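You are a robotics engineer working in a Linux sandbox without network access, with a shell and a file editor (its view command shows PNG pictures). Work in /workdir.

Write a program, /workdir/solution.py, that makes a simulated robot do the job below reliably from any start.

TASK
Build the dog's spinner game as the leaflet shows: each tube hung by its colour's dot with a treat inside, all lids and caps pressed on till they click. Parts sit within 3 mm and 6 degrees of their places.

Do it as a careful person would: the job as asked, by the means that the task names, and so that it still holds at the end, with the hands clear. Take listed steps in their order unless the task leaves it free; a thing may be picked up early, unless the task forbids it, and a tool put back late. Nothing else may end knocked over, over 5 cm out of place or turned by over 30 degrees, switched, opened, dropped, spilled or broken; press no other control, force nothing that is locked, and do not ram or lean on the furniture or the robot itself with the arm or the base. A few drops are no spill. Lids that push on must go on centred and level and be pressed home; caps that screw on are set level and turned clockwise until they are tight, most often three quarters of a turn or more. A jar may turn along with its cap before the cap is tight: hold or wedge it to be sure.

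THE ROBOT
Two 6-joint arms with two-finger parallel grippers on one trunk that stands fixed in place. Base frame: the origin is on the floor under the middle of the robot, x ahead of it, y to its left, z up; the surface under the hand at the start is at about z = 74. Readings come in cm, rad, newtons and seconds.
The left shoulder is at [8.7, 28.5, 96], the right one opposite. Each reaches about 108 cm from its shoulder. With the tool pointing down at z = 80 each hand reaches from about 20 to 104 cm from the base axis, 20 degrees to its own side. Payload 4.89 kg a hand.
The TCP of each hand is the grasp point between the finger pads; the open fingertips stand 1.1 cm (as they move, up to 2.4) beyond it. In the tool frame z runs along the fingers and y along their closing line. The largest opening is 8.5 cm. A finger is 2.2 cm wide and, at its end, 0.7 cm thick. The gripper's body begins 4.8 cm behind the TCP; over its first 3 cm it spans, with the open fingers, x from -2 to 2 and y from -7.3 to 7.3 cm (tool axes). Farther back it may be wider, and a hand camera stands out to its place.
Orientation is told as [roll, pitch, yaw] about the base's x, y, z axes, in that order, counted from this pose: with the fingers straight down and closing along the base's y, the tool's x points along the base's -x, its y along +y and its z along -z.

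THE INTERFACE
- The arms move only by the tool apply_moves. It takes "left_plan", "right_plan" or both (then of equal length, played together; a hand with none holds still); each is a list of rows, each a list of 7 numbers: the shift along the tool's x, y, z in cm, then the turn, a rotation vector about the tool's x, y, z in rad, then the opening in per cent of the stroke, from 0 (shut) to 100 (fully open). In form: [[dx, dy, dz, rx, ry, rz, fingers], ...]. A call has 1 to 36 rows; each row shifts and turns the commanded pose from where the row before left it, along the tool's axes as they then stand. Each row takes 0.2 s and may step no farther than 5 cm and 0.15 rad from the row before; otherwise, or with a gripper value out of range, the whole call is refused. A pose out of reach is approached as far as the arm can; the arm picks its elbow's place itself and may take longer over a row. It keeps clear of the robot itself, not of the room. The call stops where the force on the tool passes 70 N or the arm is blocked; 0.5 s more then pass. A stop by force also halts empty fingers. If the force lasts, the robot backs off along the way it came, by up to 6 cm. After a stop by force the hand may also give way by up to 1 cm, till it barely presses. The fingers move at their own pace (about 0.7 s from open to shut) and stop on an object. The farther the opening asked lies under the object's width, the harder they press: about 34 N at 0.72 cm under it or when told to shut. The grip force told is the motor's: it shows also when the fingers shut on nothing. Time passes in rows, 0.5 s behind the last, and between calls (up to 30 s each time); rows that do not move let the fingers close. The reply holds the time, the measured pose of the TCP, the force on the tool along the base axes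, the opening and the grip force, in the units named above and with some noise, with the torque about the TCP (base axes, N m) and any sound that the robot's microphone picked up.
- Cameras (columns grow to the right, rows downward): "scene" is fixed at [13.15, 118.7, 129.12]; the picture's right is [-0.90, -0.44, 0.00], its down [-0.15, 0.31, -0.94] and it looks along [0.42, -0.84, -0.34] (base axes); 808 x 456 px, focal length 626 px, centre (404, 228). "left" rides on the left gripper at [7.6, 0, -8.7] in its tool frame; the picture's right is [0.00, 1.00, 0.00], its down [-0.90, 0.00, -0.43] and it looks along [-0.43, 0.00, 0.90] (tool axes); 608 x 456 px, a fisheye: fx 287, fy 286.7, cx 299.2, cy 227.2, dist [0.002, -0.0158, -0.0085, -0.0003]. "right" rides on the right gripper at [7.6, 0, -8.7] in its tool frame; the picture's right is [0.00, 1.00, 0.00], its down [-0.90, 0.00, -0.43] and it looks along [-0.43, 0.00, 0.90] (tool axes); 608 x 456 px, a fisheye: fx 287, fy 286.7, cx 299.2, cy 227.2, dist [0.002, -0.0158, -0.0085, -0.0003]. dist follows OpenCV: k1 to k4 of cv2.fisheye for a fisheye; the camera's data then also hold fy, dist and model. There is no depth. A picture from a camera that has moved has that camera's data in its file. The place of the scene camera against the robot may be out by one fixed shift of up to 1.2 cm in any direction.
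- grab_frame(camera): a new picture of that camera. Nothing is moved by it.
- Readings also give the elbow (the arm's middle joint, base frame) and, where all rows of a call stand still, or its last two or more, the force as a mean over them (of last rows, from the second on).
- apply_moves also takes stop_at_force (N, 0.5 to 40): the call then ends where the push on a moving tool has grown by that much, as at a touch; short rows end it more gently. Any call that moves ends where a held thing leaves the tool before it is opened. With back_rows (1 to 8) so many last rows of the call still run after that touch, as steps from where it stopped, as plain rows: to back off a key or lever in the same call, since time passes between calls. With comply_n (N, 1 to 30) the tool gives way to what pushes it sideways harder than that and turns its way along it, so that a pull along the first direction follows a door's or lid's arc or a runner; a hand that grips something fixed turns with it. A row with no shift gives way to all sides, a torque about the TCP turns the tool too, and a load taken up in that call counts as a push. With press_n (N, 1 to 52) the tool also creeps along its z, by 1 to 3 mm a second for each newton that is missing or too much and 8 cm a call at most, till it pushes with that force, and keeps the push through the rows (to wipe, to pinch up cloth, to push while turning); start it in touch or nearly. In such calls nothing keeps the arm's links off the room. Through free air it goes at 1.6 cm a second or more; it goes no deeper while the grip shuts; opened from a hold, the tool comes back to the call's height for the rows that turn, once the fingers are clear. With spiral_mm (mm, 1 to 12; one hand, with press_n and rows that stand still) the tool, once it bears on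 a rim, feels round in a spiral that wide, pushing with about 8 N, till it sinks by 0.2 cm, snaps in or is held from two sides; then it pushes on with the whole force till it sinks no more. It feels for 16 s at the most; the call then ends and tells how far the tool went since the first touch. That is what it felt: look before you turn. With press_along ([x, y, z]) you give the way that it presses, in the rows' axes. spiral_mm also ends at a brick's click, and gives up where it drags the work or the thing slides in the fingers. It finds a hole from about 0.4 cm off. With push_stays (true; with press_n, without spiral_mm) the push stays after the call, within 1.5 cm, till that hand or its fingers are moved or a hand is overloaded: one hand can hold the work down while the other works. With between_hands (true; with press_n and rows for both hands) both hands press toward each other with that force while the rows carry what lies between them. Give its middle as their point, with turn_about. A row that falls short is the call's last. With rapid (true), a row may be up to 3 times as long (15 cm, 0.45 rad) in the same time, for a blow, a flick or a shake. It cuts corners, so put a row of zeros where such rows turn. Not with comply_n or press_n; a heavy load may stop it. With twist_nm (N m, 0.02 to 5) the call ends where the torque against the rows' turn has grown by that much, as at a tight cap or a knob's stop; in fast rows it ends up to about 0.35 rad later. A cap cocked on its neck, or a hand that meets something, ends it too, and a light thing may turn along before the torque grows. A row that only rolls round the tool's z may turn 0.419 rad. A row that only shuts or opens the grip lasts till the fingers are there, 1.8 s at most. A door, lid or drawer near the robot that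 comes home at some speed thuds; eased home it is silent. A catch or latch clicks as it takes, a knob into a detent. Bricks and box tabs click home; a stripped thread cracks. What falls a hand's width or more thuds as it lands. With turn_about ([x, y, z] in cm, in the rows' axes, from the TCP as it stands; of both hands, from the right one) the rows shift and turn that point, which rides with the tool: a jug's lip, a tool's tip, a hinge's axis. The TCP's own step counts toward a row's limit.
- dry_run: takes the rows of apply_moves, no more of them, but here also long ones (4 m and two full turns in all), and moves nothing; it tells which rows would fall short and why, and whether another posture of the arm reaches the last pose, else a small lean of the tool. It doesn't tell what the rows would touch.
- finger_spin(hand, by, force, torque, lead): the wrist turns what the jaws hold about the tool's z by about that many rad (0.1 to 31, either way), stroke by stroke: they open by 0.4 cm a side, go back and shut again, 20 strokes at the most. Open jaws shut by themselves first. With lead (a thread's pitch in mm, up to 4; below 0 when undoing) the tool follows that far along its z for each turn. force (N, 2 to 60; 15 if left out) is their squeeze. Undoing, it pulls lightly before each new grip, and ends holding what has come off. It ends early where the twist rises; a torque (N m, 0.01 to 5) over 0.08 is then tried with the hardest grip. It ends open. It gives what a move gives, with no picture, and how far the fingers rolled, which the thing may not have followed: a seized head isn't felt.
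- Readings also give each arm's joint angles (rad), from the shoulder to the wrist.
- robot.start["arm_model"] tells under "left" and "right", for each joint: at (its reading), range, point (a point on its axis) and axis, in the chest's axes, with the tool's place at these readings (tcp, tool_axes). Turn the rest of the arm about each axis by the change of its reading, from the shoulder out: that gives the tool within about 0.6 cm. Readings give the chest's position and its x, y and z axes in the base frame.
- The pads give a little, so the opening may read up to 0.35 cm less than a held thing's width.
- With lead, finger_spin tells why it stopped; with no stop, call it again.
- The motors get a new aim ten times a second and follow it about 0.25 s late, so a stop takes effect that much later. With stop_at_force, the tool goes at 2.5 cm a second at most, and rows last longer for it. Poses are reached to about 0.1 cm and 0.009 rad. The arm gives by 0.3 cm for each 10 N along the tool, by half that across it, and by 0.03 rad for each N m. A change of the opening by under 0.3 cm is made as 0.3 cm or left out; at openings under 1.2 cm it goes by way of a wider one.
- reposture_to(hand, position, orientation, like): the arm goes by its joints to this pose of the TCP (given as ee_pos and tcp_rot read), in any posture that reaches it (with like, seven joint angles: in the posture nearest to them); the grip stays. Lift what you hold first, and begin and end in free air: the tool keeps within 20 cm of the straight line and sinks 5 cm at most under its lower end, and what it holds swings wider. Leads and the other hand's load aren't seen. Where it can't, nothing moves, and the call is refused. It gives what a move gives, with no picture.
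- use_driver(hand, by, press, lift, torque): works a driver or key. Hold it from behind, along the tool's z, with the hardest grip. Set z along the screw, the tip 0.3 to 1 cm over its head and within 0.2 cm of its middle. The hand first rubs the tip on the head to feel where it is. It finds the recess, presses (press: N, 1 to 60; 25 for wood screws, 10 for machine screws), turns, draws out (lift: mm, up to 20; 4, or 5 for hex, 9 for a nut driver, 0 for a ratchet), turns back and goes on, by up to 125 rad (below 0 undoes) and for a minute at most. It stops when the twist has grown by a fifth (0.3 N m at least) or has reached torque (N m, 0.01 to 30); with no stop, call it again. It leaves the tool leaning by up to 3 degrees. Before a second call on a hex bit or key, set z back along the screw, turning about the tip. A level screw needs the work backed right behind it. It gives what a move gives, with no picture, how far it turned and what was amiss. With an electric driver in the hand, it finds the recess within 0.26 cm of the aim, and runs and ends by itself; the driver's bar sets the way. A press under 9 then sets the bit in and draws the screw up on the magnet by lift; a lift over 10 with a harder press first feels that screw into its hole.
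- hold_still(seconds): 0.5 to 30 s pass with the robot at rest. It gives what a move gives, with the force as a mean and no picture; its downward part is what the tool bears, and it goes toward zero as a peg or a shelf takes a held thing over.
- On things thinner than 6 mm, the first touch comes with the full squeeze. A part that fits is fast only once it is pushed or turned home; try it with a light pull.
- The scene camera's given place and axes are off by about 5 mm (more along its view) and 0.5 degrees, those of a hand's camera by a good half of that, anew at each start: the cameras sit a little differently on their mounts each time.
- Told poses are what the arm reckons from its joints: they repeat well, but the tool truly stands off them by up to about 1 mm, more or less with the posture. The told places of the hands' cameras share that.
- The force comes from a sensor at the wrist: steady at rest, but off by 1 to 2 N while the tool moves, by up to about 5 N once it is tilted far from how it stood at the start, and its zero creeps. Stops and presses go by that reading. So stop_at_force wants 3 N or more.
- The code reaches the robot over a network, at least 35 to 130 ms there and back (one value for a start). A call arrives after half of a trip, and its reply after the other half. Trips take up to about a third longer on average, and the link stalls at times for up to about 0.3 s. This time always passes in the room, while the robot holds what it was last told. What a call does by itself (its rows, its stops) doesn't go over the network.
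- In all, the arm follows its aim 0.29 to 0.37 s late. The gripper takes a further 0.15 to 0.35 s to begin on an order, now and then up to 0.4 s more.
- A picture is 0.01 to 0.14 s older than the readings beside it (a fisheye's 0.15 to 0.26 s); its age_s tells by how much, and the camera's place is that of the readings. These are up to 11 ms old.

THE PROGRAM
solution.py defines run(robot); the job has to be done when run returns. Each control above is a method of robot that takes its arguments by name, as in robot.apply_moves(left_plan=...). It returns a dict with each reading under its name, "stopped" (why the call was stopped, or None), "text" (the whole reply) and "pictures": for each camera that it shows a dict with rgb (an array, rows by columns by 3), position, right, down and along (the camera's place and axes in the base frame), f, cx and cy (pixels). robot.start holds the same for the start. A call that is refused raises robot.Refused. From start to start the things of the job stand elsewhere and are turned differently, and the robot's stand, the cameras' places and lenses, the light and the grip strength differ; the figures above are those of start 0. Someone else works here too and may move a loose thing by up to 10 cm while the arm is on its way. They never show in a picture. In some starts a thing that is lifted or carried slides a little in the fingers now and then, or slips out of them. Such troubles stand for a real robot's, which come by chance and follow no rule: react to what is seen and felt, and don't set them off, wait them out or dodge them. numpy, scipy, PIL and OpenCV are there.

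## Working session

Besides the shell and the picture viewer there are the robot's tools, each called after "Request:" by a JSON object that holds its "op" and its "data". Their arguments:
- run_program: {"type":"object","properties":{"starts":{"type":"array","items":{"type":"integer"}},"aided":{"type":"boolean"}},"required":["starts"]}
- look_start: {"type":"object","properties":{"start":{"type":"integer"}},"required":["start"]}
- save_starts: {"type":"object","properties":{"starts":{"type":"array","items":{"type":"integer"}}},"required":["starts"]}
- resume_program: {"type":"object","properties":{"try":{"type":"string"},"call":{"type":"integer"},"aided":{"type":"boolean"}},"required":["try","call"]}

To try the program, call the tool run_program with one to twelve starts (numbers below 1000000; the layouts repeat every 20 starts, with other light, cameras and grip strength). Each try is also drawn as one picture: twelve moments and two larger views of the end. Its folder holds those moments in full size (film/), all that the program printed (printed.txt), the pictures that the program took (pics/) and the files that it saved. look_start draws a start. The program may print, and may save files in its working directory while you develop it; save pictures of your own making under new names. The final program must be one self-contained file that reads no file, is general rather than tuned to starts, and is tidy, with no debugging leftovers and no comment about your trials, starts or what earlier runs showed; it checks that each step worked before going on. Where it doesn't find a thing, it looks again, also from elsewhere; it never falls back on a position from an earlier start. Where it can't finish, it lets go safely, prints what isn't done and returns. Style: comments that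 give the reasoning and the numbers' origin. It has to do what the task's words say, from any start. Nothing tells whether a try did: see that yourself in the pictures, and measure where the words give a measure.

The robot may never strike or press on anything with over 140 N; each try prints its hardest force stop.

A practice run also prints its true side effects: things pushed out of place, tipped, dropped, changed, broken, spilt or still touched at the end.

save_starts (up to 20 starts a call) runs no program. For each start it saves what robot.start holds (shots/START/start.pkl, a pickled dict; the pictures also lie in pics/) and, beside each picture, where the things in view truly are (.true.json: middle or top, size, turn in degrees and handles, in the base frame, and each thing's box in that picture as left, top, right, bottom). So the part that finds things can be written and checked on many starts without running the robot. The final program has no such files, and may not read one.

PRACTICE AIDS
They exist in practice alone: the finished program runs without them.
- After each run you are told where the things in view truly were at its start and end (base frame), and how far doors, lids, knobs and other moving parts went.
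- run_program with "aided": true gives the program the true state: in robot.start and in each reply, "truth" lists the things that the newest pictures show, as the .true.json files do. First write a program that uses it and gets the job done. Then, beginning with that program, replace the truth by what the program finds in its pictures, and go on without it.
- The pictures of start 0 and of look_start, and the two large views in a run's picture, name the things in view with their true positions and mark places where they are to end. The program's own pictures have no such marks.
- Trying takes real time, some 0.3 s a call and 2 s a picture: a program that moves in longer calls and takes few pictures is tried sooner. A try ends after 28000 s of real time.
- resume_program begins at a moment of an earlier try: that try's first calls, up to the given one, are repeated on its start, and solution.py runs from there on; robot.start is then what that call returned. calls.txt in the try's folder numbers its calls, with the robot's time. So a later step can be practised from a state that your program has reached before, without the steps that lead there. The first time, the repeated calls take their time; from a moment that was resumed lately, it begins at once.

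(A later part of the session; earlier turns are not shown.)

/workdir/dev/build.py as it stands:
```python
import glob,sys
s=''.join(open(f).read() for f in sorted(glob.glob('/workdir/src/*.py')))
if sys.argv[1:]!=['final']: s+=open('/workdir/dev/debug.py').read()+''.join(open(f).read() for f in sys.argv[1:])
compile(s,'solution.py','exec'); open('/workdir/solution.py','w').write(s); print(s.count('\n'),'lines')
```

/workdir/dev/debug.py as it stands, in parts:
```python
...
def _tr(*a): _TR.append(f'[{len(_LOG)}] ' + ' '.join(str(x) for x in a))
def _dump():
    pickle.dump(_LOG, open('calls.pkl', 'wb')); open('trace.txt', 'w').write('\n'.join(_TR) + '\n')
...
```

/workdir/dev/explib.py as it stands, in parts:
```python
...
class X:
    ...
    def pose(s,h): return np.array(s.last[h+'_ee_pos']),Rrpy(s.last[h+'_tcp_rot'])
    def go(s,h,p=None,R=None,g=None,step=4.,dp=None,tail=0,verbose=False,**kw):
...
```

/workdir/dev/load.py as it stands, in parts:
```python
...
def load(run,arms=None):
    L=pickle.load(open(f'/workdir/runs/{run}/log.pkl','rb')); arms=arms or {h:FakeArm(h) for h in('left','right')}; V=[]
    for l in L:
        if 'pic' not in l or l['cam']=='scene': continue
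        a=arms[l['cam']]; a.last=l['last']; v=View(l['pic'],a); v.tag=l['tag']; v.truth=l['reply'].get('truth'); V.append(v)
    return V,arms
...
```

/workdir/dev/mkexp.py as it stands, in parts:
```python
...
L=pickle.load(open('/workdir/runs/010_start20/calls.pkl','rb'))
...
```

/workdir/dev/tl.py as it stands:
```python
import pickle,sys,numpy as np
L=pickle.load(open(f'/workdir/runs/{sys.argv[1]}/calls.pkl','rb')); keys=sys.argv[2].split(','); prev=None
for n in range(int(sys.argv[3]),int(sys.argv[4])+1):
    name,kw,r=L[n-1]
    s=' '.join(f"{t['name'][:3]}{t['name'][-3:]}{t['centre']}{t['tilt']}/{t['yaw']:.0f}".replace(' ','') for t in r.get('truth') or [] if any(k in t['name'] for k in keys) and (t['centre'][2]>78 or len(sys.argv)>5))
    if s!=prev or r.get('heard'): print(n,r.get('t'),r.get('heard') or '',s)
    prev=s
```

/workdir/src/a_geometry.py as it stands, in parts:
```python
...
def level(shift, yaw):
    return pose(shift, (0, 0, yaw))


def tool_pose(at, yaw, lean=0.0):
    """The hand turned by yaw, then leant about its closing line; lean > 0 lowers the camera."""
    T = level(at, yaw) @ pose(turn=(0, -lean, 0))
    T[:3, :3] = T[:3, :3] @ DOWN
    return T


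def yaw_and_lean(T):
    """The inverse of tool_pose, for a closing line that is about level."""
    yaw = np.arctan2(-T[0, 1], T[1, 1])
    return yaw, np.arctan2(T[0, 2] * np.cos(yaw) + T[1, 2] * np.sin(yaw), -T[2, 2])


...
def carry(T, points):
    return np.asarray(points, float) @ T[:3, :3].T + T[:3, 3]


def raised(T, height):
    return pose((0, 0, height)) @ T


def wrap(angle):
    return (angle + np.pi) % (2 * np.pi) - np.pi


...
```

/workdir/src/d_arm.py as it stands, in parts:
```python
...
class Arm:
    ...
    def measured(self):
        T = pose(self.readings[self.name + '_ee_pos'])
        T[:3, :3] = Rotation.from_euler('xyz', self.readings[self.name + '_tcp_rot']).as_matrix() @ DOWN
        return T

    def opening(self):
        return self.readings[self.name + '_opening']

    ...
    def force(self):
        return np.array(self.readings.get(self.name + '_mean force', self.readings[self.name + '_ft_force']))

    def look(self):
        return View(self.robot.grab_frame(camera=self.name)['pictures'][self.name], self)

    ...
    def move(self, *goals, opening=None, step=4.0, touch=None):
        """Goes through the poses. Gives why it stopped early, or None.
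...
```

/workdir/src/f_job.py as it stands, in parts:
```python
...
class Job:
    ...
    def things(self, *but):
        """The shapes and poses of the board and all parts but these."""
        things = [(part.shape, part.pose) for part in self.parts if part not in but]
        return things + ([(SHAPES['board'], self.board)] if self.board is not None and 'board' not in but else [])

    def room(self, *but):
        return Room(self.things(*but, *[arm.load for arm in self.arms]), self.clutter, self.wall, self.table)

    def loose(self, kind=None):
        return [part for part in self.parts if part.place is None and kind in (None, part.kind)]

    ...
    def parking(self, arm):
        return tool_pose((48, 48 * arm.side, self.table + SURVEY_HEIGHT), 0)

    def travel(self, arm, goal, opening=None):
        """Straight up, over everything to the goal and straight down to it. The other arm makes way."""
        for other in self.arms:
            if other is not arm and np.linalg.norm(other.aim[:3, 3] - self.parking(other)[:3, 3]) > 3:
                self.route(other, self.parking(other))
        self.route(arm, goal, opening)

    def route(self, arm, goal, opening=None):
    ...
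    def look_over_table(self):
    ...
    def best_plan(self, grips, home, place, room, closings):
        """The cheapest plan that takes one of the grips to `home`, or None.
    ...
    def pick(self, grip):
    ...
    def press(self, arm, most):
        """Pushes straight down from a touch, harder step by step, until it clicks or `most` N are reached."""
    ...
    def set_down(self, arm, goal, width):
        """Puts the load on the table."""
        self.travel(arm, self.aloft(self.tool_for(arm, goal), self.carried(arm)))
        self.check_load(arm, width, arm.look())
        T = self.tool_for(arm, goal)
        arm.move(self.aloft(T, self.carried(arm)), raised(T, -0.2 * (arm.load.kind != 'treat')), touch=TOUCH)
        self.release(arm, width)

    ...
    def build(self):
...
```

View /workdir/start0/pics/000_scene.png

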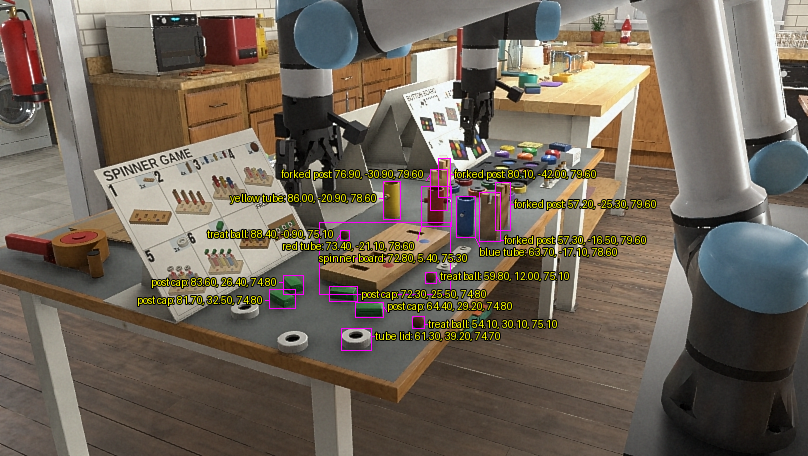

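```bash
cd /workdir; cat > dev/rig.py <<'E'

# ======================= rig: press a lid on, nudge, pull off, again
_wrap = None
def _near(arm, name, p):
    m = [t for t in arm.readings.get('truth') or [] if t['name'].endswith(name)]
    t = min(m, key=lambda t: np.linalg.norm(np.array(t['centre']) - p), default=None)
    return t if t and np.linalg.norm(np.array(t['centre']) - p) < 4 else None
def _cycle_press(R, T, how):
    """from 1.6 over the seat T"""
    R.move(raised(T, 1.5), raised(T, -0.5), touch=4)
    if (R.measured() - T)[2, 3] > 0.55: return None
    start, depth, F = R.aim, 0, R.force()
    while 'snap' not in R.heard and depth < 2.3:
        depth += 0.4; F = R.force(); R.move(raised(start, -depth), step=0.2)
    ok = 'snap' in R.heard
    G = R.force()
    R.move(raised(R.aim, max(0, R.force()[2] - 2) / STIFFNESS))
    return ok, F, G
def _rig(robot, cycles, press):
    job = Job(robot); R, L = job.arms; rng = np.random.default_rng(int(abs(robot.start['left_ee_pos'][0]) * 100))
    for arm in job.arms: arm.go(raised(arm.aim, max(0, job.table + SURVEY_HEIGHT - arm.aim[2, 3])))
    job.look_over_table()
    S = carry(job.board, (0, 0, BOARD_TOP)); lines = [np.array([np.cos(a), np.sin(a), 0]) for a in np.arange(0, 180, 15) * DEG]
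    def bring(kind, goal):
        grips = sorted((g for p in job.loose(kind) if np.linalg.norm((p.pose - goal)[:2, 3]) > 12 for g in job.grips(p)), key=lambda g: g.cost)
        plan = job.best_plan(grips, goal, None, job.room(), lines)
        job.pick(plan.grip); job.set_down(plan.grip.arm, plan.goal, plan.grip.width); return plan.grip.part
    total = 0
    for k in range(3):
        tube = bring('tube', level(S, np.pi / 2))
        lid = bring('lid', level(carry(job.board, (7.8, 0, BOARD_TOP)), 0))
        g = min((g for g in job.grips(lid, [0]) if g.arm is R), key=lambda g: abs(wrap(yaw_and_lean(g.tool)[0] - np.pi / 2)))
        job.pick(g); lp = R.load_pose; R.load = None
        job.parts.remove(lid); job.parts.remove(tube)
        zseat = S[2] + TUBE_TOP - SKIRT + 0.7 - (R.aim[:3, :3] @ carry(lp, (0, 0, .7)))[2]
        job.travel(R, tool_pose((*S[:2], zseat + 4), np.pi / 2))
        hold = lambda p, back: tool_pose((p[0], p[1], S[2] + 2.9), np.pi / 2, -70 * DEG) @ pose((0, 0, -0.3 - back))
        L.go(raised(hold(S, 7), 14), opening=7); L.go(hold(S, 7)); R.look(); L.look(); R.move()
        yaw = 0
        while total < cycles:
            for attempt in range(6):
                t = _near(R, ' tube', S + [0, 0, 4.6]); l = _near(R, 'lid', R.aim[:3, 3])
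                if not t or not l or t['tilt'] > 5: print('lost', t, l); return
                d = np.array(t['centre']) - l['centre']; off = rng.uniform(-1, 1, 2) * (0.06 + 0.03 * attempt); lean = rng.uniform(-1, 1) * 1.0
                T = tool_pose((*(R.measured()[:2, 3] + d[:2] + off + [0, 1.6 * np.sin(yaw_and_lean(R.aim)[1] - lean * DEG)]), R.measured()[2, 3] + d[2] + 4.3), np.pi / 2 + yaw * DEG, lean * DEG)
                res = press(R, T, total)
                if res: break
                R.move(raised(T, 2))
            else: print('never went on'); return
            if not res[0]: print('no snap', res[1]); return
            total += 1
            t = _near(R, ' tube', S + [0, 0, 4.6]); l = _near(R, 'lid', R.aim[:3, 3])
            info = f"S {k} {total} rel {(l['yaw'] - t['yaw']) % 360:.0f} try {attempt} off {off.round(2)} lean {lean:.1f} F {res[1].round(1)} G {res[2].round(1)} {res[3:]}"
            R.move(opening=6.4); P = R.aim; boom = R.heard and 'open'
            for n, s in enumerate((1, -1, 1, -1, 1, -1)):
                if boom: break
                R.move(P @ pose((0, 0.95 * s, 0)), P, step=0.25)
                if R.heard: boom = f'{n} {R.heard}'
            t = _near(R, ' tube', S + [0, 0, 4.6]); l = _near(R, 'lid', R.aim[:3, 3])
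            if not boom and (not t or t['tilt'] > 5): boom = 'gone'
            print(info, 'BOOM ' + boom if boom else f"calm {t['tilt']} {l['tilt']} {(np.array(l['centre']) - t['centre']).round(1)}")
            if boom: break
            c = np.array(t['centre']); T = tool_pose((c[0], c[1], l['centre'][2] + 1.5), np.pi / 2)
            R.move(T); L.move(hold(c, 3), hold(c, 0)); L.move(opening=0); R.move(opening=0)
            R.move(raised(T, 3.5), step=0.3); pop = R.heard; F = R.force()
            L.move(opening=7); L.move(hold(c, 7))
            if 'pop' not in pop: print('no pop', pop, F, R.opening()); return
            yaw = rng.uniform(-25, 25); R.move(R.aim @ level((0, 0, 0), -yaw * DEG))
        if total >= cycles: return
        R.move(raised(R.aim, 12), opening=8); L.move(raised(L.aim, 18))
        for arm in job.arms: job.route(arm, job.parking(arm))
        job.board_was = job.board; job.look_over_table(); S = carry(job.board, (0, 0, BOARD_TOP))
def _run(robot): _rig(robot, 30, _cycle_press)
E
python3 dev/build.py dev/rig.py
```

```text
1501 lines
```

Request:
{"op": "run_program", "data": {"starts": [24,22], "aided": true}}

```text
start 24: the program ran to its end; ended at 661 s after 328 calls; force stops 0; side effects: wj tube lid1 is still touched; wj tube lid3 is still touched; picture: runs/026_start24/film.png
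truly, at the start (base frame, cm): spinner board middle [61.2, 9.9, 75.3], turned -91.0 degrees; forked post middle [49.5, -32.4, 79.6], turned -53.0 degrees; forked post middle [41.8, -38.6, 79.6], turned -109.0 degrees; forked post middle [68.4, -25.5, 79.6], turned -53.0 degrees; forked post middle [56.9, -33.9, 79.6], turned -141.0 degrees; red tube middle [55.5, -15.5, 78.6], turned 8.0 degrees; treat ball middle [49.3, 15.5, 75.1], turned -97.0 degrees; yellow tube middle [70.2, -12.8, 78.6], turned -121.0 degrees; treat ball middle [38.6, 7.1, 75.1], turned 66.0 degrees; blue tube middle [45.8, -15.2, 78.6], turned 48.0 degrees; treat ball middle [38.6, -2.8, 75.1], turned 9.0 degrees; post cap middle [67.4, 31.7, 74.8], turned -87.0 degrees; post cap middle [64.1, 37.5, 74.8], turned 102.0 degrees; post cap middle [50.6, 33.4, 74.8], turned 74.0 degrees; post cap middle [57.0, 35.7, 74.8], turned 19.0 degrees; tube lid middle [43.3, 38.0, 74.7], turned -176.0 degrees
truly, at the end (base frame, cm): spinner board middle [61.2, 9.9, 75.3], turned -91.0 degrees; forked post middle [49.5, -32.4, 79.6], turned -53.0 degrees; forked post middle [41.8, -38.6, 79.6], turned -109.0 degrees; forked post middle [68.4, -25.5, 79.6], turned -53.0 degrees; forked post middle [56.9, -33.9, 79.6], turned -141.0 degrees; red tube middle [55.1, 10.8, 78.8], turned -46.0 degrees; treat ball middle [49.3, 15.5, 75.1], turned -97.0 degrees; yellow tube middle [70.2, -12.8, 78.6], turned -121.0 degrees; treat ball middle [38.6, 7.1, 75.1], turned 66.0 degrees; blue tube middle [61.2, 9.8, 81.2], turned 90.0 degrees; treat ball middle [38.6, -2.8, 75.1], turned 9.0 degrees; post cap middle [67.4, 31.7, 74.8], turned -87.0 degrees; post cap middle [64.1, 37.5, 74.8], turned 102.0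 degrees; post cap middle [50.6, 33.4, 74.8], turned 74.0 degrees; post cap middle [57.0, 35.7, 74.8], turned 19.0 degrees; tube lid middle [58.1, 13.9, 79.1], turned 133.0 degrees
S 0 1 rel 167 try 0 off [-0.04 -0.04] lean 0.4 F [-1.  -0.1 18.3] G [-2.5 -0.5 24.6] () calm 0 0 [0.  0.  4.3]
S 0 2 rel 156 try 0 off [-0.03  0.03] lean -0.9 F [-0.1 -0.5 15. ] G [-1.4 -1.3 20. ] () calm 0 0 [0.  0.  4.3]
S 0 3 rel 152 try 1 off [0.08 0.05] lean 0.1 F [ 0.  -0.2 14.4] G [-0.8 -0.9 18.9] () calm 0 0 [0.  0.  4.3]
S 0 4 rel 153 try 0 off [-0.01  0.05] lean -0.7 F [-2.  -1.6 15. ] G [-0.5 -0.9 18.9] () calm 0 0 [0.  0.  4.3]
S 0 5 rel 139 try 0 off [-0.05 -0.02] lean -0.1 F [ 0.6  0.5 14.6] G [-0.5 -0.2 18.9] () calm 0 0 [0.  0.  4.3]
S 0 6 rel 125 try 0 off [0.   0.03] lean -0.3 F [ 0.   0.1 15.1] G [ 0.  -0.7 19.1] () calm 0 0 [0.  0.  4.3]
S 0 7 rel 149 try 0 off [-0.01 -0.01] lean 0.6 F [-0.1  0.  15.1] G [-0.2 -0.4 19.1] () calm 0 0 [0.  0.  4.3]
S 0 8 rel 154 try 0 off [-0.01  0.04] lean -0.8 F [ 0.6 -0.5 15.3] G [-0.5 -1.2 19.2] () calm 0 0 [0.  0.  4.3]
S 0 9 rel 171 try 1 off [0.08 0.07] lean 1.0 F [-1.  -1.3 14.7] G [-0.5 -1.  18.1] () BOOM 3 thud
lost {'name': 'blue tube', 'centre': [61.2, 9.8, 81.2], 'size': [7.6, 4.2, 9.2], 'yaw': 90.0, 'tilt': 0, 'foot_top_z': [76.6, 85.8]} None

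start 22: the program ran to its end; ended at 160 s after 84 calls; force stops 0; side effects: wj tube lid3 is still touched; picture: runs/026_start22/film.png
truly, at the start (base frame, cm): spinner board middle [63.2, 5.6, 75.3], turned -93.0 degrees; forked post middle [75.3, -31.5, 79.6], turned 24.0 degrees; forked post middle [65.4, -29.8, 79.6], turned 106.0 degrees; forked post middle [46.3, -27.5, 79.6], turned 106.0 degrees; forked post middle [64.7, -42.3, 79.6], turned -144.0 degrees; red tube middle [64.7, -21.5, 78.6], turned -115.0 degrees; treat ball middle [44.6, 9.5, 75.1], turned -126.0 degrees; yellow tube middle [76.6, 0.2, 78.6], turned -136.0 degrees; treat ball middle [52.5, 33.0, 75.1], turned -165.0 degrees; blue tube middle [56.1, -25.8, 78.6], turned -117.0 degrees; treat ball middle [48.8, 17.2, 75.1], turned 137.0 degrees; post cap middle [75.3, 22.1, 74.8], turned -101.0 degrees; post cap middle [72.7, 30.8, 74.8], turned -24.0 degrees; post cap middle [51.6, 25.6, 74.8], turned 87.0 degrees; post cap middle [60.3, 30.4, 74.8], turned -37.0 degrees; tube lid middle [44.6, 38.3, 74.7], turned -97.0 degrees
truly, at the end (base frame, cm): spinner board middle [63.2, 5.6, 75.3], turned -93.0 degrees; forked post middle [75.3, -31.5, 79.6], turned 24.0 degrees; forked post middle [65.4, -29.8, 79.6], turned 106.0 degrees; forked post middle [46.3, -27.5, 79.6], turned 106.0 degrees; forked post middle [64.7, -42.3, 79.6], turned -144.0 degrees; red tube middle [64.7, -21.5, 78.6], turned -115.0 degrees; treat ball middle [44.6, 9.5, 75.1], turned -126.0 degrees; yellow tube middle [63.2, 5.6, 81.2], turned -90.0 degrees; treat ball middle [52.5, 33.0, 75.1], turned -165.0 degrees; blue tube middle [56.1, -25.8, 78.6], turned -117.0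 degrees; treat ball middle [48.8, 17.2, 75.1], turned 137.0 degrees; post cap middle [75.3, 22.1, 74.8], turned -101.0 degrees; post cap middle [72.7, 30.8, 74.8], turned -24.0 degrees; post cap middle [51.6, 25.6, 74.8], turned 87.0 degrees; post cap middle [60.3, 30.4, 74.8], turned -37.0 degrees; tube lid middle [44.6, 38.3, 74.7], turned -97.0 degrees
lost {'name': 'yellow tube', 'centre': [63.2, 5.6, 81.2], 'size': [7.6, 4.2, 9.2], 'yaw': -90.0, 'tilt': 0, 'foot_top_z': [76.6, 85.8]} None
```

```bash
cd /workdir; python3 - <<'E'
s=open('dev/rig.py').read()
s=s.replace("""                if not t or not l or t['tilt'] > 5: print('lost', t, l); return
""","""                l = l or {'centre': carry(R.measured() @ lp, (0, 0, .7))}
                if not t or t['tilt'] > 5: print('lost', t, l); return
""")
s=s.replace("""            total += 1
""","""            total += 1
            for cam in ('scene', 'left', 'right'):
                if not _near(R, 'lid', R.aim[:3, 3]): robot.grab_frame(camera=cam); R.move()
            if not _near(R, 'lid', R.aim[:3, 3]):
                P = R.aim; R.move(opening=6.4); R.move(raised(P, 5)); R.look(); R.move(P)
""")
s=s.replace("""f"S {k} {total} rel {(l['yaw'] - t['yaw']) % 360:.0f} try {attempt} off {off.round(2)} lean {lean:.1f} F {res[1].round(1)} G {res[2].round(1)} {res[3:]}\"""","""f"{(l['yaw'] - t['yaw']) % 360:.0f}"; _tr('SAMPLE', info, attempt, off, lean, res[1:])""")
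s=s.replace("""print(info, 'BOOM ' + boom if boom else f"calm {t['tilt']} {l['tilt']} {(np.array(l['centre']) - t['centre']).round(1)}")""","""print(info + (' BOOM ' + boom + '\\n' if boom else ''), end=' '); _tr('RESULT', boom); _dump()""")
s=s.replace("yaw = rng.uniform(-25, 25)","yaw = rng.uniform(-10, 30)").replace("_rig(robot, 30,","_rig(robot, 45,")
open('dev/rig.py','w').write(s)
E
python3 dev/build.py dev/rig.py
```

```text
1506 lines
```

Request:
{"op": "run_program", "data": {"starts": [24,22,30,31], "aided": true}}

```text
start 24: the program ran to its end; ended at 428 s after 228 calls; force stops 0; side effects: none; picture: runs/027_start24/film.png
truly, at the start (base frame, cm): spinner board middle [61.2, 9.9, 75.3], turned -91.0 degrees; forked post middle [49.5, -32.4, 79.6], turned -53.0 degrees; forked post middle [41.8, -38.6, 79.6], turned -109.0 degrees; forked post middle [68.4, -25.5, 79.6], turned -53.0 degrees; forked post middle [56.9, -33.9, 79.6], turned -141.0 degrees; red tube middle [55.5, -15.5, 78.6], turned 8.0 degrees; treat ball middle [49.3, 15.5, 75.1], turned -97.0 degrees; yellow tube middle [70.2, -12.8, 78.6], turned -121.0 degrees; treat ball middle [38.6, 7.1, 75.1], turned 66.0 degrees; blue tube middle [45.8, -15.2, 78.6], turned 48.0 degrees; treat ball middle [38.6, -2.8, 75.1], turned 9.0 degrees; post cap middle [67.4, 31.7, 74.8], turned -87.0 degrees; post cap middle [64.1, 37.5, 74.8], turned 102.0 degrees; post cap middle [50.6, 33.4, 74.8], turned 74.0 degrees; post cap middle [57.0, 35.7, 74.8], turned 19.0 degrees; tube lid middle [43.3, 38.0, 74.7], turned -176.0 degrees
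truly, at the end (base frame, cm): spinner board middle [61.2, 9.9, 75.3], turned -91.0 degrees; forked post middle [49.5, -32.4, 79.6], turned -53.0 degrees; forked post middle [41.8, -38.6, 79.6], turned -109.0 degrees; forked post middle [68.2, -26.2, 79.6], turned -66.0 degrees; forked post middle [56.9, -33.9, 79.6], turned -141.0 degrees; red tube middle [67.1, -15.3, 76.3], turned 3.0 degrees; treat ball middle [49.3, 15.5, 75.1], turned -97.0 degrees; yellow tube middle [76.5, -25.0, 76.3], turned 136.0 degrees; treat ball middle [38.6, 7.1, 75.1], turned 66.0 degrees; blue tube middle [61.3, 9.7, 81.2], turned 89.0 degrees; treat ball middle [38.6, -2.8, 75.1], turned 9.0 degrees; post cap middle [67.4, 31.7, 74.8], turned -87.0 degrees; post cap middle [64.1, 37.5, 74.8], turned 102.0 degrees; post cap middle [50.6, 33.4, 74.8], turned 74.0 degrees; post cap middle [57.0, 35.7, 74.8], turned 19.0 degrees; tube lid middle [67.3, -19.6, 76.4], turned -177.0 degrees
167 169 172 BOOM 2 thud, thud
 ogged(robot))
         ~~~~^^^^^^^^^^^^^^^^
  File "solution.py", line 1506, in _run
    def _run(robot): _rig(robot, 45, _cycle_press)
                     ~~~~^^^^^^^^^^^^^^^^^^^^^^^^^
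  File "solution.py", line 1486, in _rig
    info = f"{(l['yaw'] - t['yaw']) % 360:.0f}"; _tr('SAMPLE', info, attempt, off, lean, res[1:])
               ~^^^^^^^
TypeError: 'NoneType' object is not subscriptable

start 22: the program ran to its end; ended at 182 s after 101 calls; force stops 0; side effects: none; picture: runs/027_start22/film.png
truly, at the start (base frame, cm): spinner board middle [63.2, 5.6, 75.3], turned -93.0 degrees; forked post middle [75.3, -31.5, 79.6], turned 24.0 degrees; forked post middle [65.4, -29.8, 79.6], turned 106.0 degrees; forked post middle [46.3, -27.5, 79.6], turned 106.0 degrees; forked post middle [64.7, -42.3, 79.6], turned -144.0 degrees; red tube middle [64.7, -21.5, 78.6], turned -115.0 degrees; treat ball middle [44.6, 9.5, 75.1], turned -126.0 degrees; yellow tube middle [76.6, 0.2, 78.6], turned -136.0 degrees; treat ball middle [52.5, 33.0, 75.1], turned -165.0 degrees; blue tube middle [56.1, -25.8, 78.6], turned -117.0 degrees; treat ball middle [48.8, 17.2, 75.1], turned 137.0 degrees; post cap middle [75.3, 22.1, 74.8], turned -101.0 degrees; post cap middle [72.7, 30.8, 74.8], turned -24.0 degrees; post cap middle [51.6, 25.6, 74.8], turned 87.0 degrees; post cap middle [60.3, 30.4, 74.8], turned -37.0 degrees; tube lid middle [44.6, 38.3, 74.7], turned -97.0 degrees
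truly, at the end (base frame, cm): spinner board middle [63.2, 5.6, 75.3], turned -93.0 degrees; forked post middle [75.3, -31.5, 79.6], turned 24.0 degrees; forked post middle [65.4, -29.8, 79.6], turned 106.0 degrees; forked post middle [46.3, -27.5, 79.6], turned 106.0 degrees; forked post middle [64.7, -42.3, 79.6], turned -144.0 degrees; red tube middle [64.7, -21.5, 78.6], turned -115.0 degrees; treat ball middle [44.6, 9.5, 75.1], turned -126.0 degrees; yellow tube middle [63.4, 5.6, 81.2], turned -88.0 degrees; treat ball middle [52.5, 33.0, 75.1], turned -165.0 degrees; blue tube middle [56.1, -25.8, 78.6], turned -117.0 degrees; treat ball middle [48.8, 17.2, 75.1], turned 137.0 degrees; post cap middle [75.3, 22.1, 74.8], turned -101.0 degrees; post cap middle [72.7, 30.8, 74.8], turned -24.0 degrees; post cap middle [51.6, 25.6, 74.8], turned 87.0 degrees; post cap middle [60.3, 30.4, 74.8], turned -37.0 degrees; tube lid middle [44.6, 38.3, 74.7], turned -97.0 degrees
ogged(robot))
         ~~~~^^^^^^^^^^^^^^^^
  File "solution.py", line 1506, in _run
    def _run(robot): _rig(robot, 45, _cycle_press)
                     ~~~~^^^^^^^^^^^^^^^^^^^^^^^^^
  File "solution.py", line 1486, in _rig
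    info = f"{(l['yaw'] - t['yaw']) % 360:.0f}"; _tr('SAMPLE', info, attempt, off, lean, res[1:])
               ~^^^^^^^
TypeError: 'NoneType' object is not subscriptable

start 30: the program ran to its end; ended at 114 s after 62 calls; force stops 0; side effects: none; picture: runs/027_start30/film.png
truly, at the start (base frame, cm): spinner board middle [74.1, 0.4, 75.3], turned -88.0 degrees; forked post middle [69.4, -32.4, 79.6], turned 71.0 degrees; forked post middle [74.5, -45.1, 79.6], turned -74.0 degrees; forked post middle [83.0, -32.6, 79.6], turned -164.0 degrees; forked post middle [55.1, -31.4, 79.6], turned 61.0 degrees; red tube middle [75.2, -25.0, 78.6], turned 174.0 degrees; treat ball middle [85.6, -1.0, 75.1], turned 43.0 degrees; yellow tube middle [87.6, -24.6, 78.6], turned -97.0 degrees; treat ball middle [56.9, 9.5, 75.1], turned 10.0 degrees; blue tube middle [57.8, -23.3, 78.6], turned 73.0 degrees; treat ball middle [76.0, -38.7, 75.1], turned 89.0 degrees; post cap middle [88.5, 19.5, 74.8], turned 42.0 degrees; post cap middle [87.8, 27.9, 74.8], turned 133.0 degrees; post cap middle [73.0, 25.9, 74.8], turned -130.0 degrees; post cap middle [56.6, 17.6, 74.8], turned -137.0 degrees; tube lid middle [61.5, 36.7, 74.7], turned 141.0 degrees
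truly, at the end (base frame, cm): spinner board middle [74.1, 0.4, 75.3], turned -88.0 degrees; forked post middle [69.4, -32.4, 79.6], turned 71.0 degrees; forked post middle [74.5, -45.1, 79.6], turned -74.0 degrees; forked post middle [83.0, -32.6, 79.6], turned -164.0 degrees; forked post middle [55.1, -31.4, 79.6], turned 61.0 degrees; red tube middle [75.2, -25.0, 78.6], turned 174.0 degrees; treat ball middle [85.6, -1.0, 75.1], turned 43.0 degrees; yellow tube middle [87.6, -24.6, 78.6], turned -97.0 degrees; treat ball middle [56.9, 9.5, 75.1], turned 10.0 degrees; blue tube middle [74.1, 0.3, 81.2], turned 90.0 degrees; treat ball middle [76.0, -38.7, 75.1], turned 89.0 degrees; post cap middle [88.5, 19.5, 74.8], turned 42.0 degrees; post cap middle [87.8, 27.9, 74.8], turned 133.0 degrees; post cap middle [73.0, 25.9, 74.8], turned -130.0 degrees; post cap middle [56.6, 17.6, 74.8], turned -137.0 degrees; tube lid middle [61.5, 36.7, 74.7], turned 141.0 degrees
_TOP)), 0))
  File "solution.py", line 1455, in bring
    job.pick(plan.grip); job.set_down(plan.grip.arm, plan.goal, plan.grip.width); return plan.grip.part
    ~~~~~~~~^^^^^^^^^^^
  File "solution.py", line 1398, in g
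    r = f(*a, **k)
  File "solution.py", line 1176, in pick
    raise Setback(f'the {part.kind} is not between the fingers')
<run_path>.Setback: the lid is not between the fingers

start 31: the program ran to its end; ended at 912 s after 444 calls; force stops 0; side effects: wj tube lid1 is still touched; picture: runs/027_start31/film.png
truly, at the start (base frame, cm): spinner board middle [63.5, 0.5, 75.3], turned -85.0 degrees; forked post middle [80.1, -32.3, 79.6], turned 64.0 degrees; forked post middle [69.8, -42.2, 79.6], turned -163.0 degrees; forked post middle [78.6, 8.8, 79.6], turned 76.0 degrees; forked post middle [59.2, -37.3, 79.6], turned -34.0 degrees; red tube middle [61.2, -24.6, 78.6], turned 77.0 degrees; treat ball middle [45.4, 3.9, 75.1], turned 162.0 degrees; yellow tube middle [72.0, -28.1, 78.6], turned -129.0 degrees; treat ball middle [51.0, 6.5, 75.1], turned -5.0 degrees; blue tube middle [45.1, -26.3, 78.6], turned 57.0 degrees; treat ball middle [52.3, -22.9, 75.1], turned 23.0 degrees; post cap middle [71.4, 20.6, 74.8], turned -97.0 degrees; post cap middle [79.9, 23.6, 74.8], turned -110.0 degrees; post cap middle [50.3, 19.0, 74.8], turned -93.0 degrees; post cap middle [54.8, 26.7, 74.8], turned 141.0 degrees; tube lid middle [45.4, 28.4, 74.7], turned 5.0 degrees
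truly, at the end (base frame, cm): spinner board middle [63.5, 0.5, 75.3], turned -85.0 degrees; forked post middle [80.1, -32.3, 79.6], turned 64.0 degrees; forked post middle [69.8, -42.2, 79.6], turned -163.0 degrees; forked post middle [78.6, 8.8, 79.6], turned 76.0 degrees; red tube middle [61.2, -24.6, 78.6], turned 77.0 degrees; treat ball middle [45.4, 3.9, 75.1], turned 162.0 degrees; yellow tube middle [72.0, -28.1, 78.6], turned -129.0 degrees; treat ball middle [51.0, 6.5, 75.1], turned -5.0 degrees; blue tube middle [59.5, -0.9, 81.2], turned 89.0 degrees; treat ball middle [52.3, -22.9, 75.1], turned 23.0 degrees; post cap middle [71.4, 20.6, 74.8], turned -97.0 degrees; post cap middle [79.9, 23.6, 74.8], turned -110.0 degrees; post cap middle [50.3, 19.0, 74.8], turned -93.0 degrees; post cap middle [54.8, 26.7, 74.8], turned 141.0 degrees; tube lid middle [60.1, -0.9, 88.9], turned 72.0 degrees; tube lid middle [68.0, 28.2, 74.7], turned -77.0 degrees
216 221 236 230 247 256 262 275 275 295 288 283 285 282 312 338 339 lost None {'name': 'tube lid', 'centre': [60.1, -0.9, 88.9], 'size': [4.9, 4.9, 1.4], 'yaw': 72.0, 'tilt': 0, 'foot_top_z': [88.2, 89.6]}
```

```bash
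cd /workdir
grep -n "SAMPLE\|RESULT\|PICK\|SET" runs/027_start24/trace.txt | cut -c1-170 | head -20; sed -n 70,84p runs/027_start24/calls.txt | cut -c1-150; grep "SAMPLE" runs/027_start31/trace.txt | cut -c1-150 | tail -3; tail -5 runs/027_start31/trace.txt | cut -c1-200; python3 dev/tl.py 023_start31 lid 230 300 all | cut -c1-200 | head -20;  tail -8 runs/027_start30/trace.txt | cut -c1-200 | head -3; grep -B6 SETBACK runs/027_start30/trace.txt | cut -c1-160
```

```text
2:[45] PICK tube right [ 55.52 -15.61  74.05] yaw/lean [8. 0.] w 4.2 6.2 cost 0.0
10:[52] SET DOWN [61.19  9.87 76.68]
15:[57] PICK lid left [43.38 37.9  74.05] yaw/lean [-0.  0.] w 4.9 6.9 cost 0.0
22:[65] SET DOWN [61.1   2.07 76.68]
27:[70] PICK lid right [61.14  2.05 76.79] yaw/lean [90.  0.] w 4.9 6.9 cost 0.2
40:[91] SAMPLE 167 0 [-0.04 -0.04] 0.43407005060994464 (array([-1.61,  0.65, 18.28]), array([-2.65,  0.02, 24.49]))
48:[98] RESULT 
58:[113] SAMPLE 169 1 [-0.02  0.01] 0.42815189563033496 (array([ 0.  ,  0.16, 14.62]), array([-0.9 , -1.15, 19.46]))
66:[120] RESULT 
77:[137] SAMPLE 172 2 [-0.09 -0.06] -0.8302738893347261 (array([ 0.27, -0.49, 12.57]), array([-1.62, -0.81, 18.2 ]))
82:[141] RESULT 2 thud, thud
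84:[170] PICK tube right [ 45.69 -15.27  74.05] yaw/lean [47.  0.] w 4.2 6.2 cost 0.1
92:[178] SET DOWN [61.34  9.85 76.68]
97:[183] PICK lid left [68.44 48.05 74.05] yaw/lean [-0.  0.] w 4.9 6.9 cost 0.0
104:[191] SET DOWN [61.23  2.05 76.68]
109:[196] PICK lid right [61.26  2.05 76.78] yaw/lean [90.  0.] w 4.9 6.9 cost 0.2
135:    info = f"{(l['yaw'] - t['yaw']) % 360:.0f}"; _tr('SAMPLE', info, attempt, off, lean, res[1:])
70 130.6 s apply_moves
71 132.4 s apply_moves
72 136.1 s apply_moves
73 140.1 s apply_moves
74 140.2 s grab_frame
75 145.5 s apply_moves
76 145.5 s grab_frame
77 148.0 s apply_moves
78 148.1 s grab_frame
79 149.9 s apply_moves
80 151.6 s apply_moves
81 156.2 s apply_moves
82 158.1 s apply_moves
83 158.2 s grab_frame
84 158.3 s grab_frame
[386] SAMPLE 312 0 [-0.04 -0.  ] 0.1156920792475804 (array([-1.42, -0.39, 20.79]), array([-2.94, -2.52, 27.7 ]))
[407] SAMPLE 338 0 [-0.02 -0.04] -0.6198587281349042 (array([-1.48, -0.19, 21.07]), array([-3.54, -0.69, 28.67]))
[429] SAMPLE 339 1 [-0.04 -0.06] 0.8208647563765914 (array([-2.21, -0.58, 15.68]), array([-2.01,  0.28, 21.33]))
[439]    move l z 79.7 miss [0.1  0.64 0.22] F [-1.24  1.27  0.79] op 4.14 29.9  
[440]    move r z 87.09 miss [-0.07  0.32 -0.09] F [-6.16  0.81  4.17] op 4.88 30.0  
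[441]    move r z 90.49 miss [-0.05  0.02  0.01] F [0.49 0.08 0.22] op 4.88 29.6 pop 
[442]    move l z 79.67 miss [0.08 0.62 0.24] F [-0.62 -0.13  0.86] op 7.03 0.1  
[444] END cpu 13
230 493.4 snap tublid[62.9,7.9,87.3]1/-80
231 494.7  tublid[62.9,8.0,87.4]1/-80
232 496.2  tublid[62.6,8.0,87.3]4/-79
233 498.1  tublid[62.7,8.0,87.3]2/-79
249 528.9  tublid[62.7,7.9,87.3]2/-79
252 533.9  tublid[62.7,8.0,87.3]2/-79
261 546.8  tublid[62.7,7.9,87.3]2/-79
262 549.1 snap tublid[62.7,7.9,87.3]2/-79
263 550.3  tublid[62.7,8.0,87.3]2/-79
277 576.1 thud, thud tublid[63.1,8.1,87.4]2/-74
278 577.5 pop, thud, thud, thud tublid[62.5,8.0,87.3]7/-80
299 604.7 snap tublid[62.5,8.0,87.3]7/-80
    ~~~~~~~~^^^^^^^^^^^
  File "solution.py", line 1398, in g
    r = f(*a, **k)
[55]    move r z 84.41 miss [-0.02 -0.01 -0.17] F [0.17 0.27 2.37] op 4.2 32.7  TOUCH
[56]    move r z 84.41 miss [-0.    0.01  0.  ] F [ 0.18 -0.01  0.89] op 5.21 0.0  
[56] PICK lid left [72.88 36.14 74.06] yaw/lean [-0.  0.] w 4.9 6.9 cost 0.0
[60]    measure lid 0.7 at [72.91 36.16 74.76] tilt 0.0
[61]    move l z 76.53 miss [ 0.04 -0.04 -0.03] F [ 0.93 -0.27 -0.44] op 6.92 0.1  
[62]    measure lid 0.03 at [72.97 36.54 74.77] tilt 0.0
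[62] SETBACK the lid is not between the fingers
```

```bash
cd /workdir; python3 - <<'E'
import pickle,glob,json,numpy as np
for d in glob.glob('runs/*_start31')+glob.glob('runs/*_start22')+glob.glob('runs/023_start24')+glob.glob('runs/023_start30'):
    L=pickle.load(open(d+'/calls.pkl','rb')); S=set()
    for _,_,r in L:
        for t in r.get('truth') or []:
            if t['name']=='tube lid' and t['centre'][2]<75: S.add((round(t['centre'][0]),round(t['centre'][1]),t['yaw']))
    print(d,S)
for s in (11,2,4,10):
  for f in glob.glob(f'shots/{s}/pics/*.true.json'):
    j=json.load(open(f)); j=j if isinstance(j,list) else j.get('things',j)
    print(s,[(t.get('centre'),t.get('yaw')) for t in j if t['name']=='tube lid'])
E
grep "PICK lid" runs/023_start{31,22,24,30}/trace.txt; python3 dev/tl.py 023_start31 tube 312 320 | cut -c1-200;python3 dev/replay.py 027_start30 2 0.7 60 62
```

```text
runs/027_start31 {(45, 28, 5.0), (68, 28, -77.0)}
runs/023_start31 {(248, 106, -75.0), (45, 28, 5.0), (246, 112, 124.0), (68, 28, -77.0)}
runs/027_start22 {(54, 39, 4.0), (45, 38, -97.0)}
runs/026_start22 {(54, 39, 4.0), (45, 38, -97.0)}
runs/023_start22 {(54, 39, 4.0), (54, 39, 5.0), (45, 38, -97.0)}
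runs/023_start24 {(43, 38, -176.0)}
runs/023_start30 {(62, 37, 141.0)}
11 [([45.4, 28.4, 74.7], 5.0)]
11 [([45.4, 28.4, 74.7], 5.0)]
11 [([45.4, 28.4, 74.7], 5.0)]
2 [([44.6, 38.3, 74.7], -97.0)]
2 [([44.6, 38.3, 74.7], -97.0)]
2 [([44.6, 38.3, 74.7], -97.0)]
4 [([43.2, 38.0, 74.7], -176.0)]
4 [([43.2, 38.0, 74.7], -176.0)]
4 [([43.2, 38.0, 74.7], -176.0)]
10 [([61.5, 36.7, 74.7], 141.0)]
10 [([61.5, 36.7, 74.7], 141.0)]
10 [([61.5, 36.7, 74.7], 141.0)]
runs/023_start31/trace.txt:[214] PICK lid left [45.33 28.38 74.02] yaw/lean [-0.  0.] w 4.9 6.9 cost 0.0
runs/023_start31/trace.txt:[232] PICK lid left [76.28 34.83 74.02] yaw/lean [-0.  0.] w 4.9 6.9 cost 0.0
runs/023_start31/trace.txt:[263] PICK lid left [67.95 28.19 74.02] yaw/lean [-30.   0.] w 4.9 6.9 cost 0.1
runs/023_start22/trace.txt:[188] PICK lid left [54.14 39.09 74.04] yaw/lean [-0.  0.] w 4.9 6.9 cost 0.0
runs/023_start22/trace.txt:[206] PICK lid left [64.63 39.78 74.04] yaw/lean [-0.  0.] w 4.9 6.9 cost 0.0
runs/023_start22/trace.txt:[224] PICK lid left [44.67 38.13 74.04] yaw/lean [-15.   0.] w 4.9 6.9 cost 0.0
runs/023_start24/trace.txt:[191] PICK lid left [43.35 37.88 74.04] yaw/lean [-0.  0.] w 4.9 6.9 cost 0.0
runs/023_start24/trace.txt:[215] PICK lid left [68.41 48.03 74.04] yaw/lean [-0.  0.] w 4.9 6.9 cost 0.0
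runs/023_start24/trace.txt:[236] PICK lid left [56.01 44.1  74.04] yaw/lean [-45.   0.] w 4.9 6.9 cost 0.1
runs/023_start30/trace.txt:[206] PICK lid left [72.86 36.15 74.08] yaw/lean [-0.  0.] w 4.9 6.9 cost 0.0
runs/023_start30/trace.txt:[225] PICK lid left [61.28 36.62 74.08] yaw/lean [-0.  0.] w 4.9 6.9 cost 0.0
runs/023_start30/trace.txt:[243] PICK lid left [85.78 35.23 74.08] yaw/lean [-30.   0.] w 4.9 6.9 cost 0.1
312 630.4  redube[63.0,8.1,83.0]7/-85 bluube[64.0,-7.7,83.0]3/-86 tublid[62.5,8.0,87.3]7/-80
314 632.4  redube[63.0,8.1,83.0]7/-85 bluube[64.0,-7.6,83.0]4/-86 tublid[62.5,8.0,87.3]7/-80
316 635.6 pop, thud, thud, thud, thud bluube[63.7,-7.5,83.0]6/-87
317 637.3 thud, thud, thud, thud bluube[63.7,-7.5,83.0]6/-87
318 638.8 snap 
```

View /workdir/v/m.png

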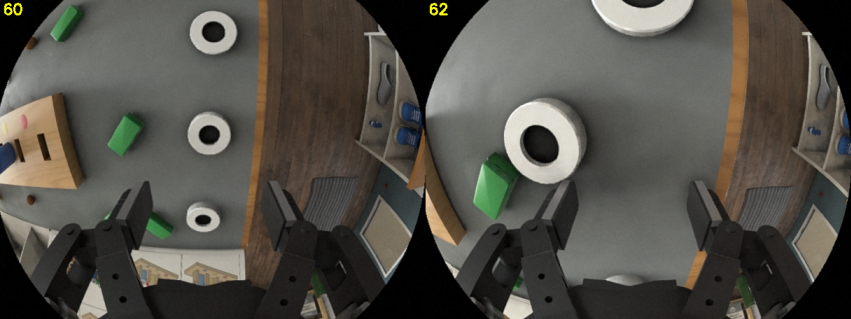

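```bash
cd /workdir; sed -n 84,90p runs/027_start24/calls.txt; cat > dev/rig2.py <<'E'

# ======================= rig for resume 027_start24 call 85
def _near(arm, name, p):
    m = [t for t in arm.readings.get('truth') or [] if t['name'].endswith(name)]
    t = min(m, key=lambda t: np.linalg.norm(np.array(t['centre']) - p), default=None)
    return t if t and np.linalg.norm(np.array(t['centre']) - p) < 4 else None
def _press(R, T, **k):
    R.move(raised(T, 1.5), raised(T, -0.5), touch=4)
    if (R.measured() - T)[2, 3] > 0.55: return None
    start, depth, F = R.aim, 0, R.force()
    while 'snap' not in R.heard and depth < 2.3:
        depth += 0.4; F = R.force(); R.move(raised(start, -depth), step=0.2)
    ok = 'snap' in R.heard
    G = R.force()
    R.move(raised(R.aim, max(0, R.force()[2] - 2) / STIFFNESS))
    return ok, F, G
def _rig(robot, samples):
    R, L = Arm(robot, 'right'), Arm(robot, 'left'); R.asked = 0; rng = np.random.default_rng(1)
    S = np.array([61.2, 9.9, 76.65]); R.look(); R.move()
    hold = lambda p, back: tool_pose((p[0], p[1], S[2] + 2.9), np.pi / 2, -70 * DEG) @ pose((0, 0, -0.3 - back))
    def get(): return _near(R, ' tube', S + [0, 0, 4.6]), _near(R, 'lid', R.aim[:3, 3])
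    def turn_to(rel):
        while True:
            t, l = get(); need = wrap((rel - l['yaw'] + t['yaw']) * DEG); yaw = yaw_and_lean(R.aim)[0]
            if abs(wrap(yaw + need - np.pi / 2)) < 32 * DEG: return yaw + need
            # set the lid loosely on the tube, turn the open hand back, take it again
            sg = np.sign(need); R.move(tool_pose(R.aim[:3, 3], np.pi / 2 + sg * 30 * DEG)); t, l = get()
            d = np.array(t['centre']) - l['centre']; T = pose(d + [0, 0, 4.3]) @ R.aim
            R.move(raised(T, 1.5), raised(T, -0.5), touch=4); R.move(opening=6.4); P = R.aim
            R.move(tool_pose(P[:3, 3], np.pi / 2 - sg * 30 * DEG)); R.move(opening=0); R.move(raised(R.aim, 3))
    for k in samples:
        yaw = turn_to(k['rel']); lean = k.get('lean', 0)
        R.move(tool_pose(R.aim[:3, 3], yaw, lean * DEG))
        for attempt in range(6):
            t, l = get()
            d = np.array(t['centre']) - l['centre']; off = rng.uniform(-1, 1, 2) * 0.03 * attempt + k.get('off', 0)
            T = pose(d + [*off, 4.3]) @ R.aim
            res = k.get('press', _press)(R, T, **k)
            if res: break
            R.move(raised(T, 2))
        else: print('never went on'); return
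        if not res[0]: print('no snap', res[1]); return
        t, l = get()
        info = f"{(l['yaw'] - t['yaw']) % 360:.0f}" + k.get('tag', ''); _tr('SAMPLE', info, attempt, off, lean, res[1:])
        R.move(opening=6.4); P = tool_pose((*l['centre'][:2], R.aim[2, 3]), np.pi / 2); R.move(P); boom = R.heard and 'open'
        for n in range(k.get('nudges', 5)):
            if boom: break
            R.move(P @ pose((0, 0.95, 0)), P @ pose((0, -0.95, 0)), P, step=0.25)
            if R.heard: boom = f'{n} {R.heard}'
        t, l = get()
        if not boom and (not t or t['tilt'] > 5): boom = 'gone'
        print(info + (' BOOM ' + boom + '\n' if boom else ''), end=' '); _tr('RESULT', boom); _dump()
        if boom: return
        c = np.array(t['centre']); T = tool_pose((c[0], c[1], l['centre'][2] + 1.5), np.pi / 2)
        R.move(T); L.move(hold(c, 3), hold(c, 0)); L.move(opening=0); R.move(opening=0)
        R.move(raised(T, 3.5), step=0.3); pop = R.heard; F = R.force()
        if np.linalg.norm(c[:2] - S[:2]) > 0.4: L.move(hold(S, 0)); R.move(pose([*(S - c)[:2], 0]) @ R.aim); c = S
        L.move(opening=7); L.move(hold(c, 7))
        if 'pop' not in pop: print('no pop', pop, F, R.opening()); return
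def _run(robot): _rig(robot, SAMPLES)
E
echo "SAMPLES=[dict(rel=r) for r in range(178,300,2)]" > /tmp/s.py; python3 dev/build.py dev/rig2.py /tmp/s.py
```

```text
84 158.3 s grab_frame
85 159.4 s apply_moves
86 162.0 s apply_moves
87 163.7 s apply_moves
88 165.3 s apply_moves
89 167.0 s apply_moves
90 168.6 s apply_moves
1489 lines
```

Request:
{"op": "resume_program", "data": {"try": "027_start24", "call": 85, "aided": true}}

```text
start 24: the program ran to its end; ended at 188 s after 13 calls; force stops 0; side effects: none; picture: runs/028_start24/film.png
truly, at the start (base frame, cm): spinner board middle [61.2, 9.9, 75.3], turned -91.0 degrees; forked post middle [49.5, -32.4, 79.6], turned -53.0 degrees; forked post middle [41.8, -38.6, 79.6], turned -109.0 degrees; forked post middle [68.4, -25.5, 79.6], turned -53.0 degrees; forked post middle [56.9, -33.9, 79.6], turned -141.0 degrees; red tube middle [55.5, -15.5, 78.6], turned 8.0 degrees; treat ball middle [49.3, 15.5, 75.1], turned -97.0 degrees; yellow tube middle [70.2, -12.8, 78.6], turned -121.0 degrees; treat ball middle [38.6, 7.1, 75.1], turned 66.0 degrees; blue tube middle [45.8, -15.2, 78.6], turned 48.0 degrees; treat ball middle [38.6, -2.8, 75.1], turned 9.0 degrees; post cap middle [67.4, 31.7, 74.8], turned -87.0 degrees; post cap middle [64.1, 37.5, 74.8], turned 102.0 degrees; post cap middle [50.6, 33.4, 74.8], turned 74.0 degrees; post cap middle [57.0, 35.7, 74.8], turned 19.0 degrees; tube lid middle [43.3, 38.0, 74.7], turned -176.0 degrees
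truly, at the end (base frame, cm): spinner board middle [61.2, 9.9, 75.3], turned -91.0 degrees; forked post middle [49.5, -32.4, 79.6], turned -53.0 degrees; forked post middle [41.8, -38.6, 79.6], turned -109.0 degrees; forked post middle [68.4, -25.5, 79.6], turned -53.0 degrees; forked post middle [56.9, -33.9, 79.6], turned -141.0 degrees; red tube middle [90.8, -20.5, 76.4], turned -61.0 degrees; treat ball middle [49.3, 15.5, 75.1], turned -97.0 degrees; yellow tube middle [70.2, -12.8, 78.6], turned -121.0 degrees; treat ball middle [38.6, 7.1, 75.1], turned 66.0 degrees; blue tube middle [45.8, -15.2, 78.6], turned 48.0 degrees; treat ball middle [38.6, -2.8, 75.1], turned 9.0 degrees; post cap middle [67.4, 31.7, 74.8], turned -87.0 degrees; post cap middle [64.1, 37.5, 74.8], turned 102.0 degrees; post cap middle [50.6, 33.4, 74.8], turned 74.0 degrees; post cap middle [57.0, 35.7, 74.8], turned 19.0 degrees; tube lid middle [72.7, 6.1, 74.7], turned -149.0 degrees
177 BOOM 2 pop, thud, thud, thud, thud
```

```bash
cd /workdir; echo "SAMPLES=[dict(rel=r) for r in range(166,0,-3)]" > /tmp/s.py; python3 dev/build.py dev/rig2.py /tmp/s.py
```

```text
1489 lines
```

Request:
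{"op": "resume_program", "data": {"try": "027_start24", "call": 85, "aided": true}}

```text
start 24: the program ran to its end; ended at 547 s after 159 calls; force stops 0; side effects: none; picture: runs/029_start24/film.png
truly, at the start (base frame, cm): spinner board middle [61.2, 9.9, 75.3], turned -91.0 degrees; forked post middle [49.5, -32.4, 79.6], turned -53.0 degrees; forked post middle [41.8, -38.6, 79.6], turned -109.0 degrees; forked post middle [68.4, -25.5, 79.6], turned -53.0 degrees; forked post middle [56.9, -33.9, 79.6], turned -141.0 degrees; red tube middle [55.5, -15.5, 78.6], turned 8.0 degrees; treat ball middle [49.3, 15.5, 75.1], turned -97.0 degrees; yellow tube middle [70.2, -12.8, 78.6], turned -121.0 degrees; treat ball middle [38.6, 7.1, 75.1], turned 66.0 degrees; blue tube middle [45.8, -15.2, 78.6], turned 48.0 degrees; treat ball middle [38.6, -2.8, 75.1], turned 9.0 degrees; post cap middle [67.4, 31.7, 74.8], turned -87.0 degrees; post cap middle [64.1, 37.5, 74.8], turned 102.0 degrees; post cap middle [50.6, 33.4, 74.8], turned 74.0 degrees; post cap middle [57.0, 35.7, 74.8], turned 19.0 degrees; tube lid middle [43.3, 38.0, 74.7], turned -176.0 degrees
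truly, at the end (base frame, cm): spinner board middle [61.2, 9.9, 75.3], turned -91.0 degrees; forked post middle [49.5, -32.4, 79.6], turned -53.0 degrees; forked post middle [41.8, -38.6, 79.6], turned -109.0 degrees; forked post middle [68.4, -25.5, 79.6], turned -53.0 degrees; forked post middle [56.9, -33.9, 79.6], turned -141.0 degrees; red tube middle [76.2, 12.7, 76.2], turned 33.0 degrees; treat ball middle [49.3, 15.5, 75.1], turned -97.0 degrees; yellow tube middle [70.2, -12.8, 78.6], turned -121.0 degrees; treat ball middle [38.6, 7.1, 75.1], turned 66.0 degrees; blue tube middle [45.8, -15.2, 78.6], turned 48.0 degrees; treat ball middle [38.6, -2.8, 75.1], turned 9.0 degrees; post cap middle [67.4, 31.7, 74.8], turned -87.0 degrees; post cap middle [64.1, 37.5, 74.8], turned 102.0 degrees; post cap middle [50.6, 33.4, 74.8], turned 74.0 degrees; post cap middle [57.0, 35.7, 74.8], turned 19.0 degrees; tube lid middle [73.9, 16.3, 76.4], turned -149.0 degrees
165 162 160 157 154 152 147 146 BOOM gone
```

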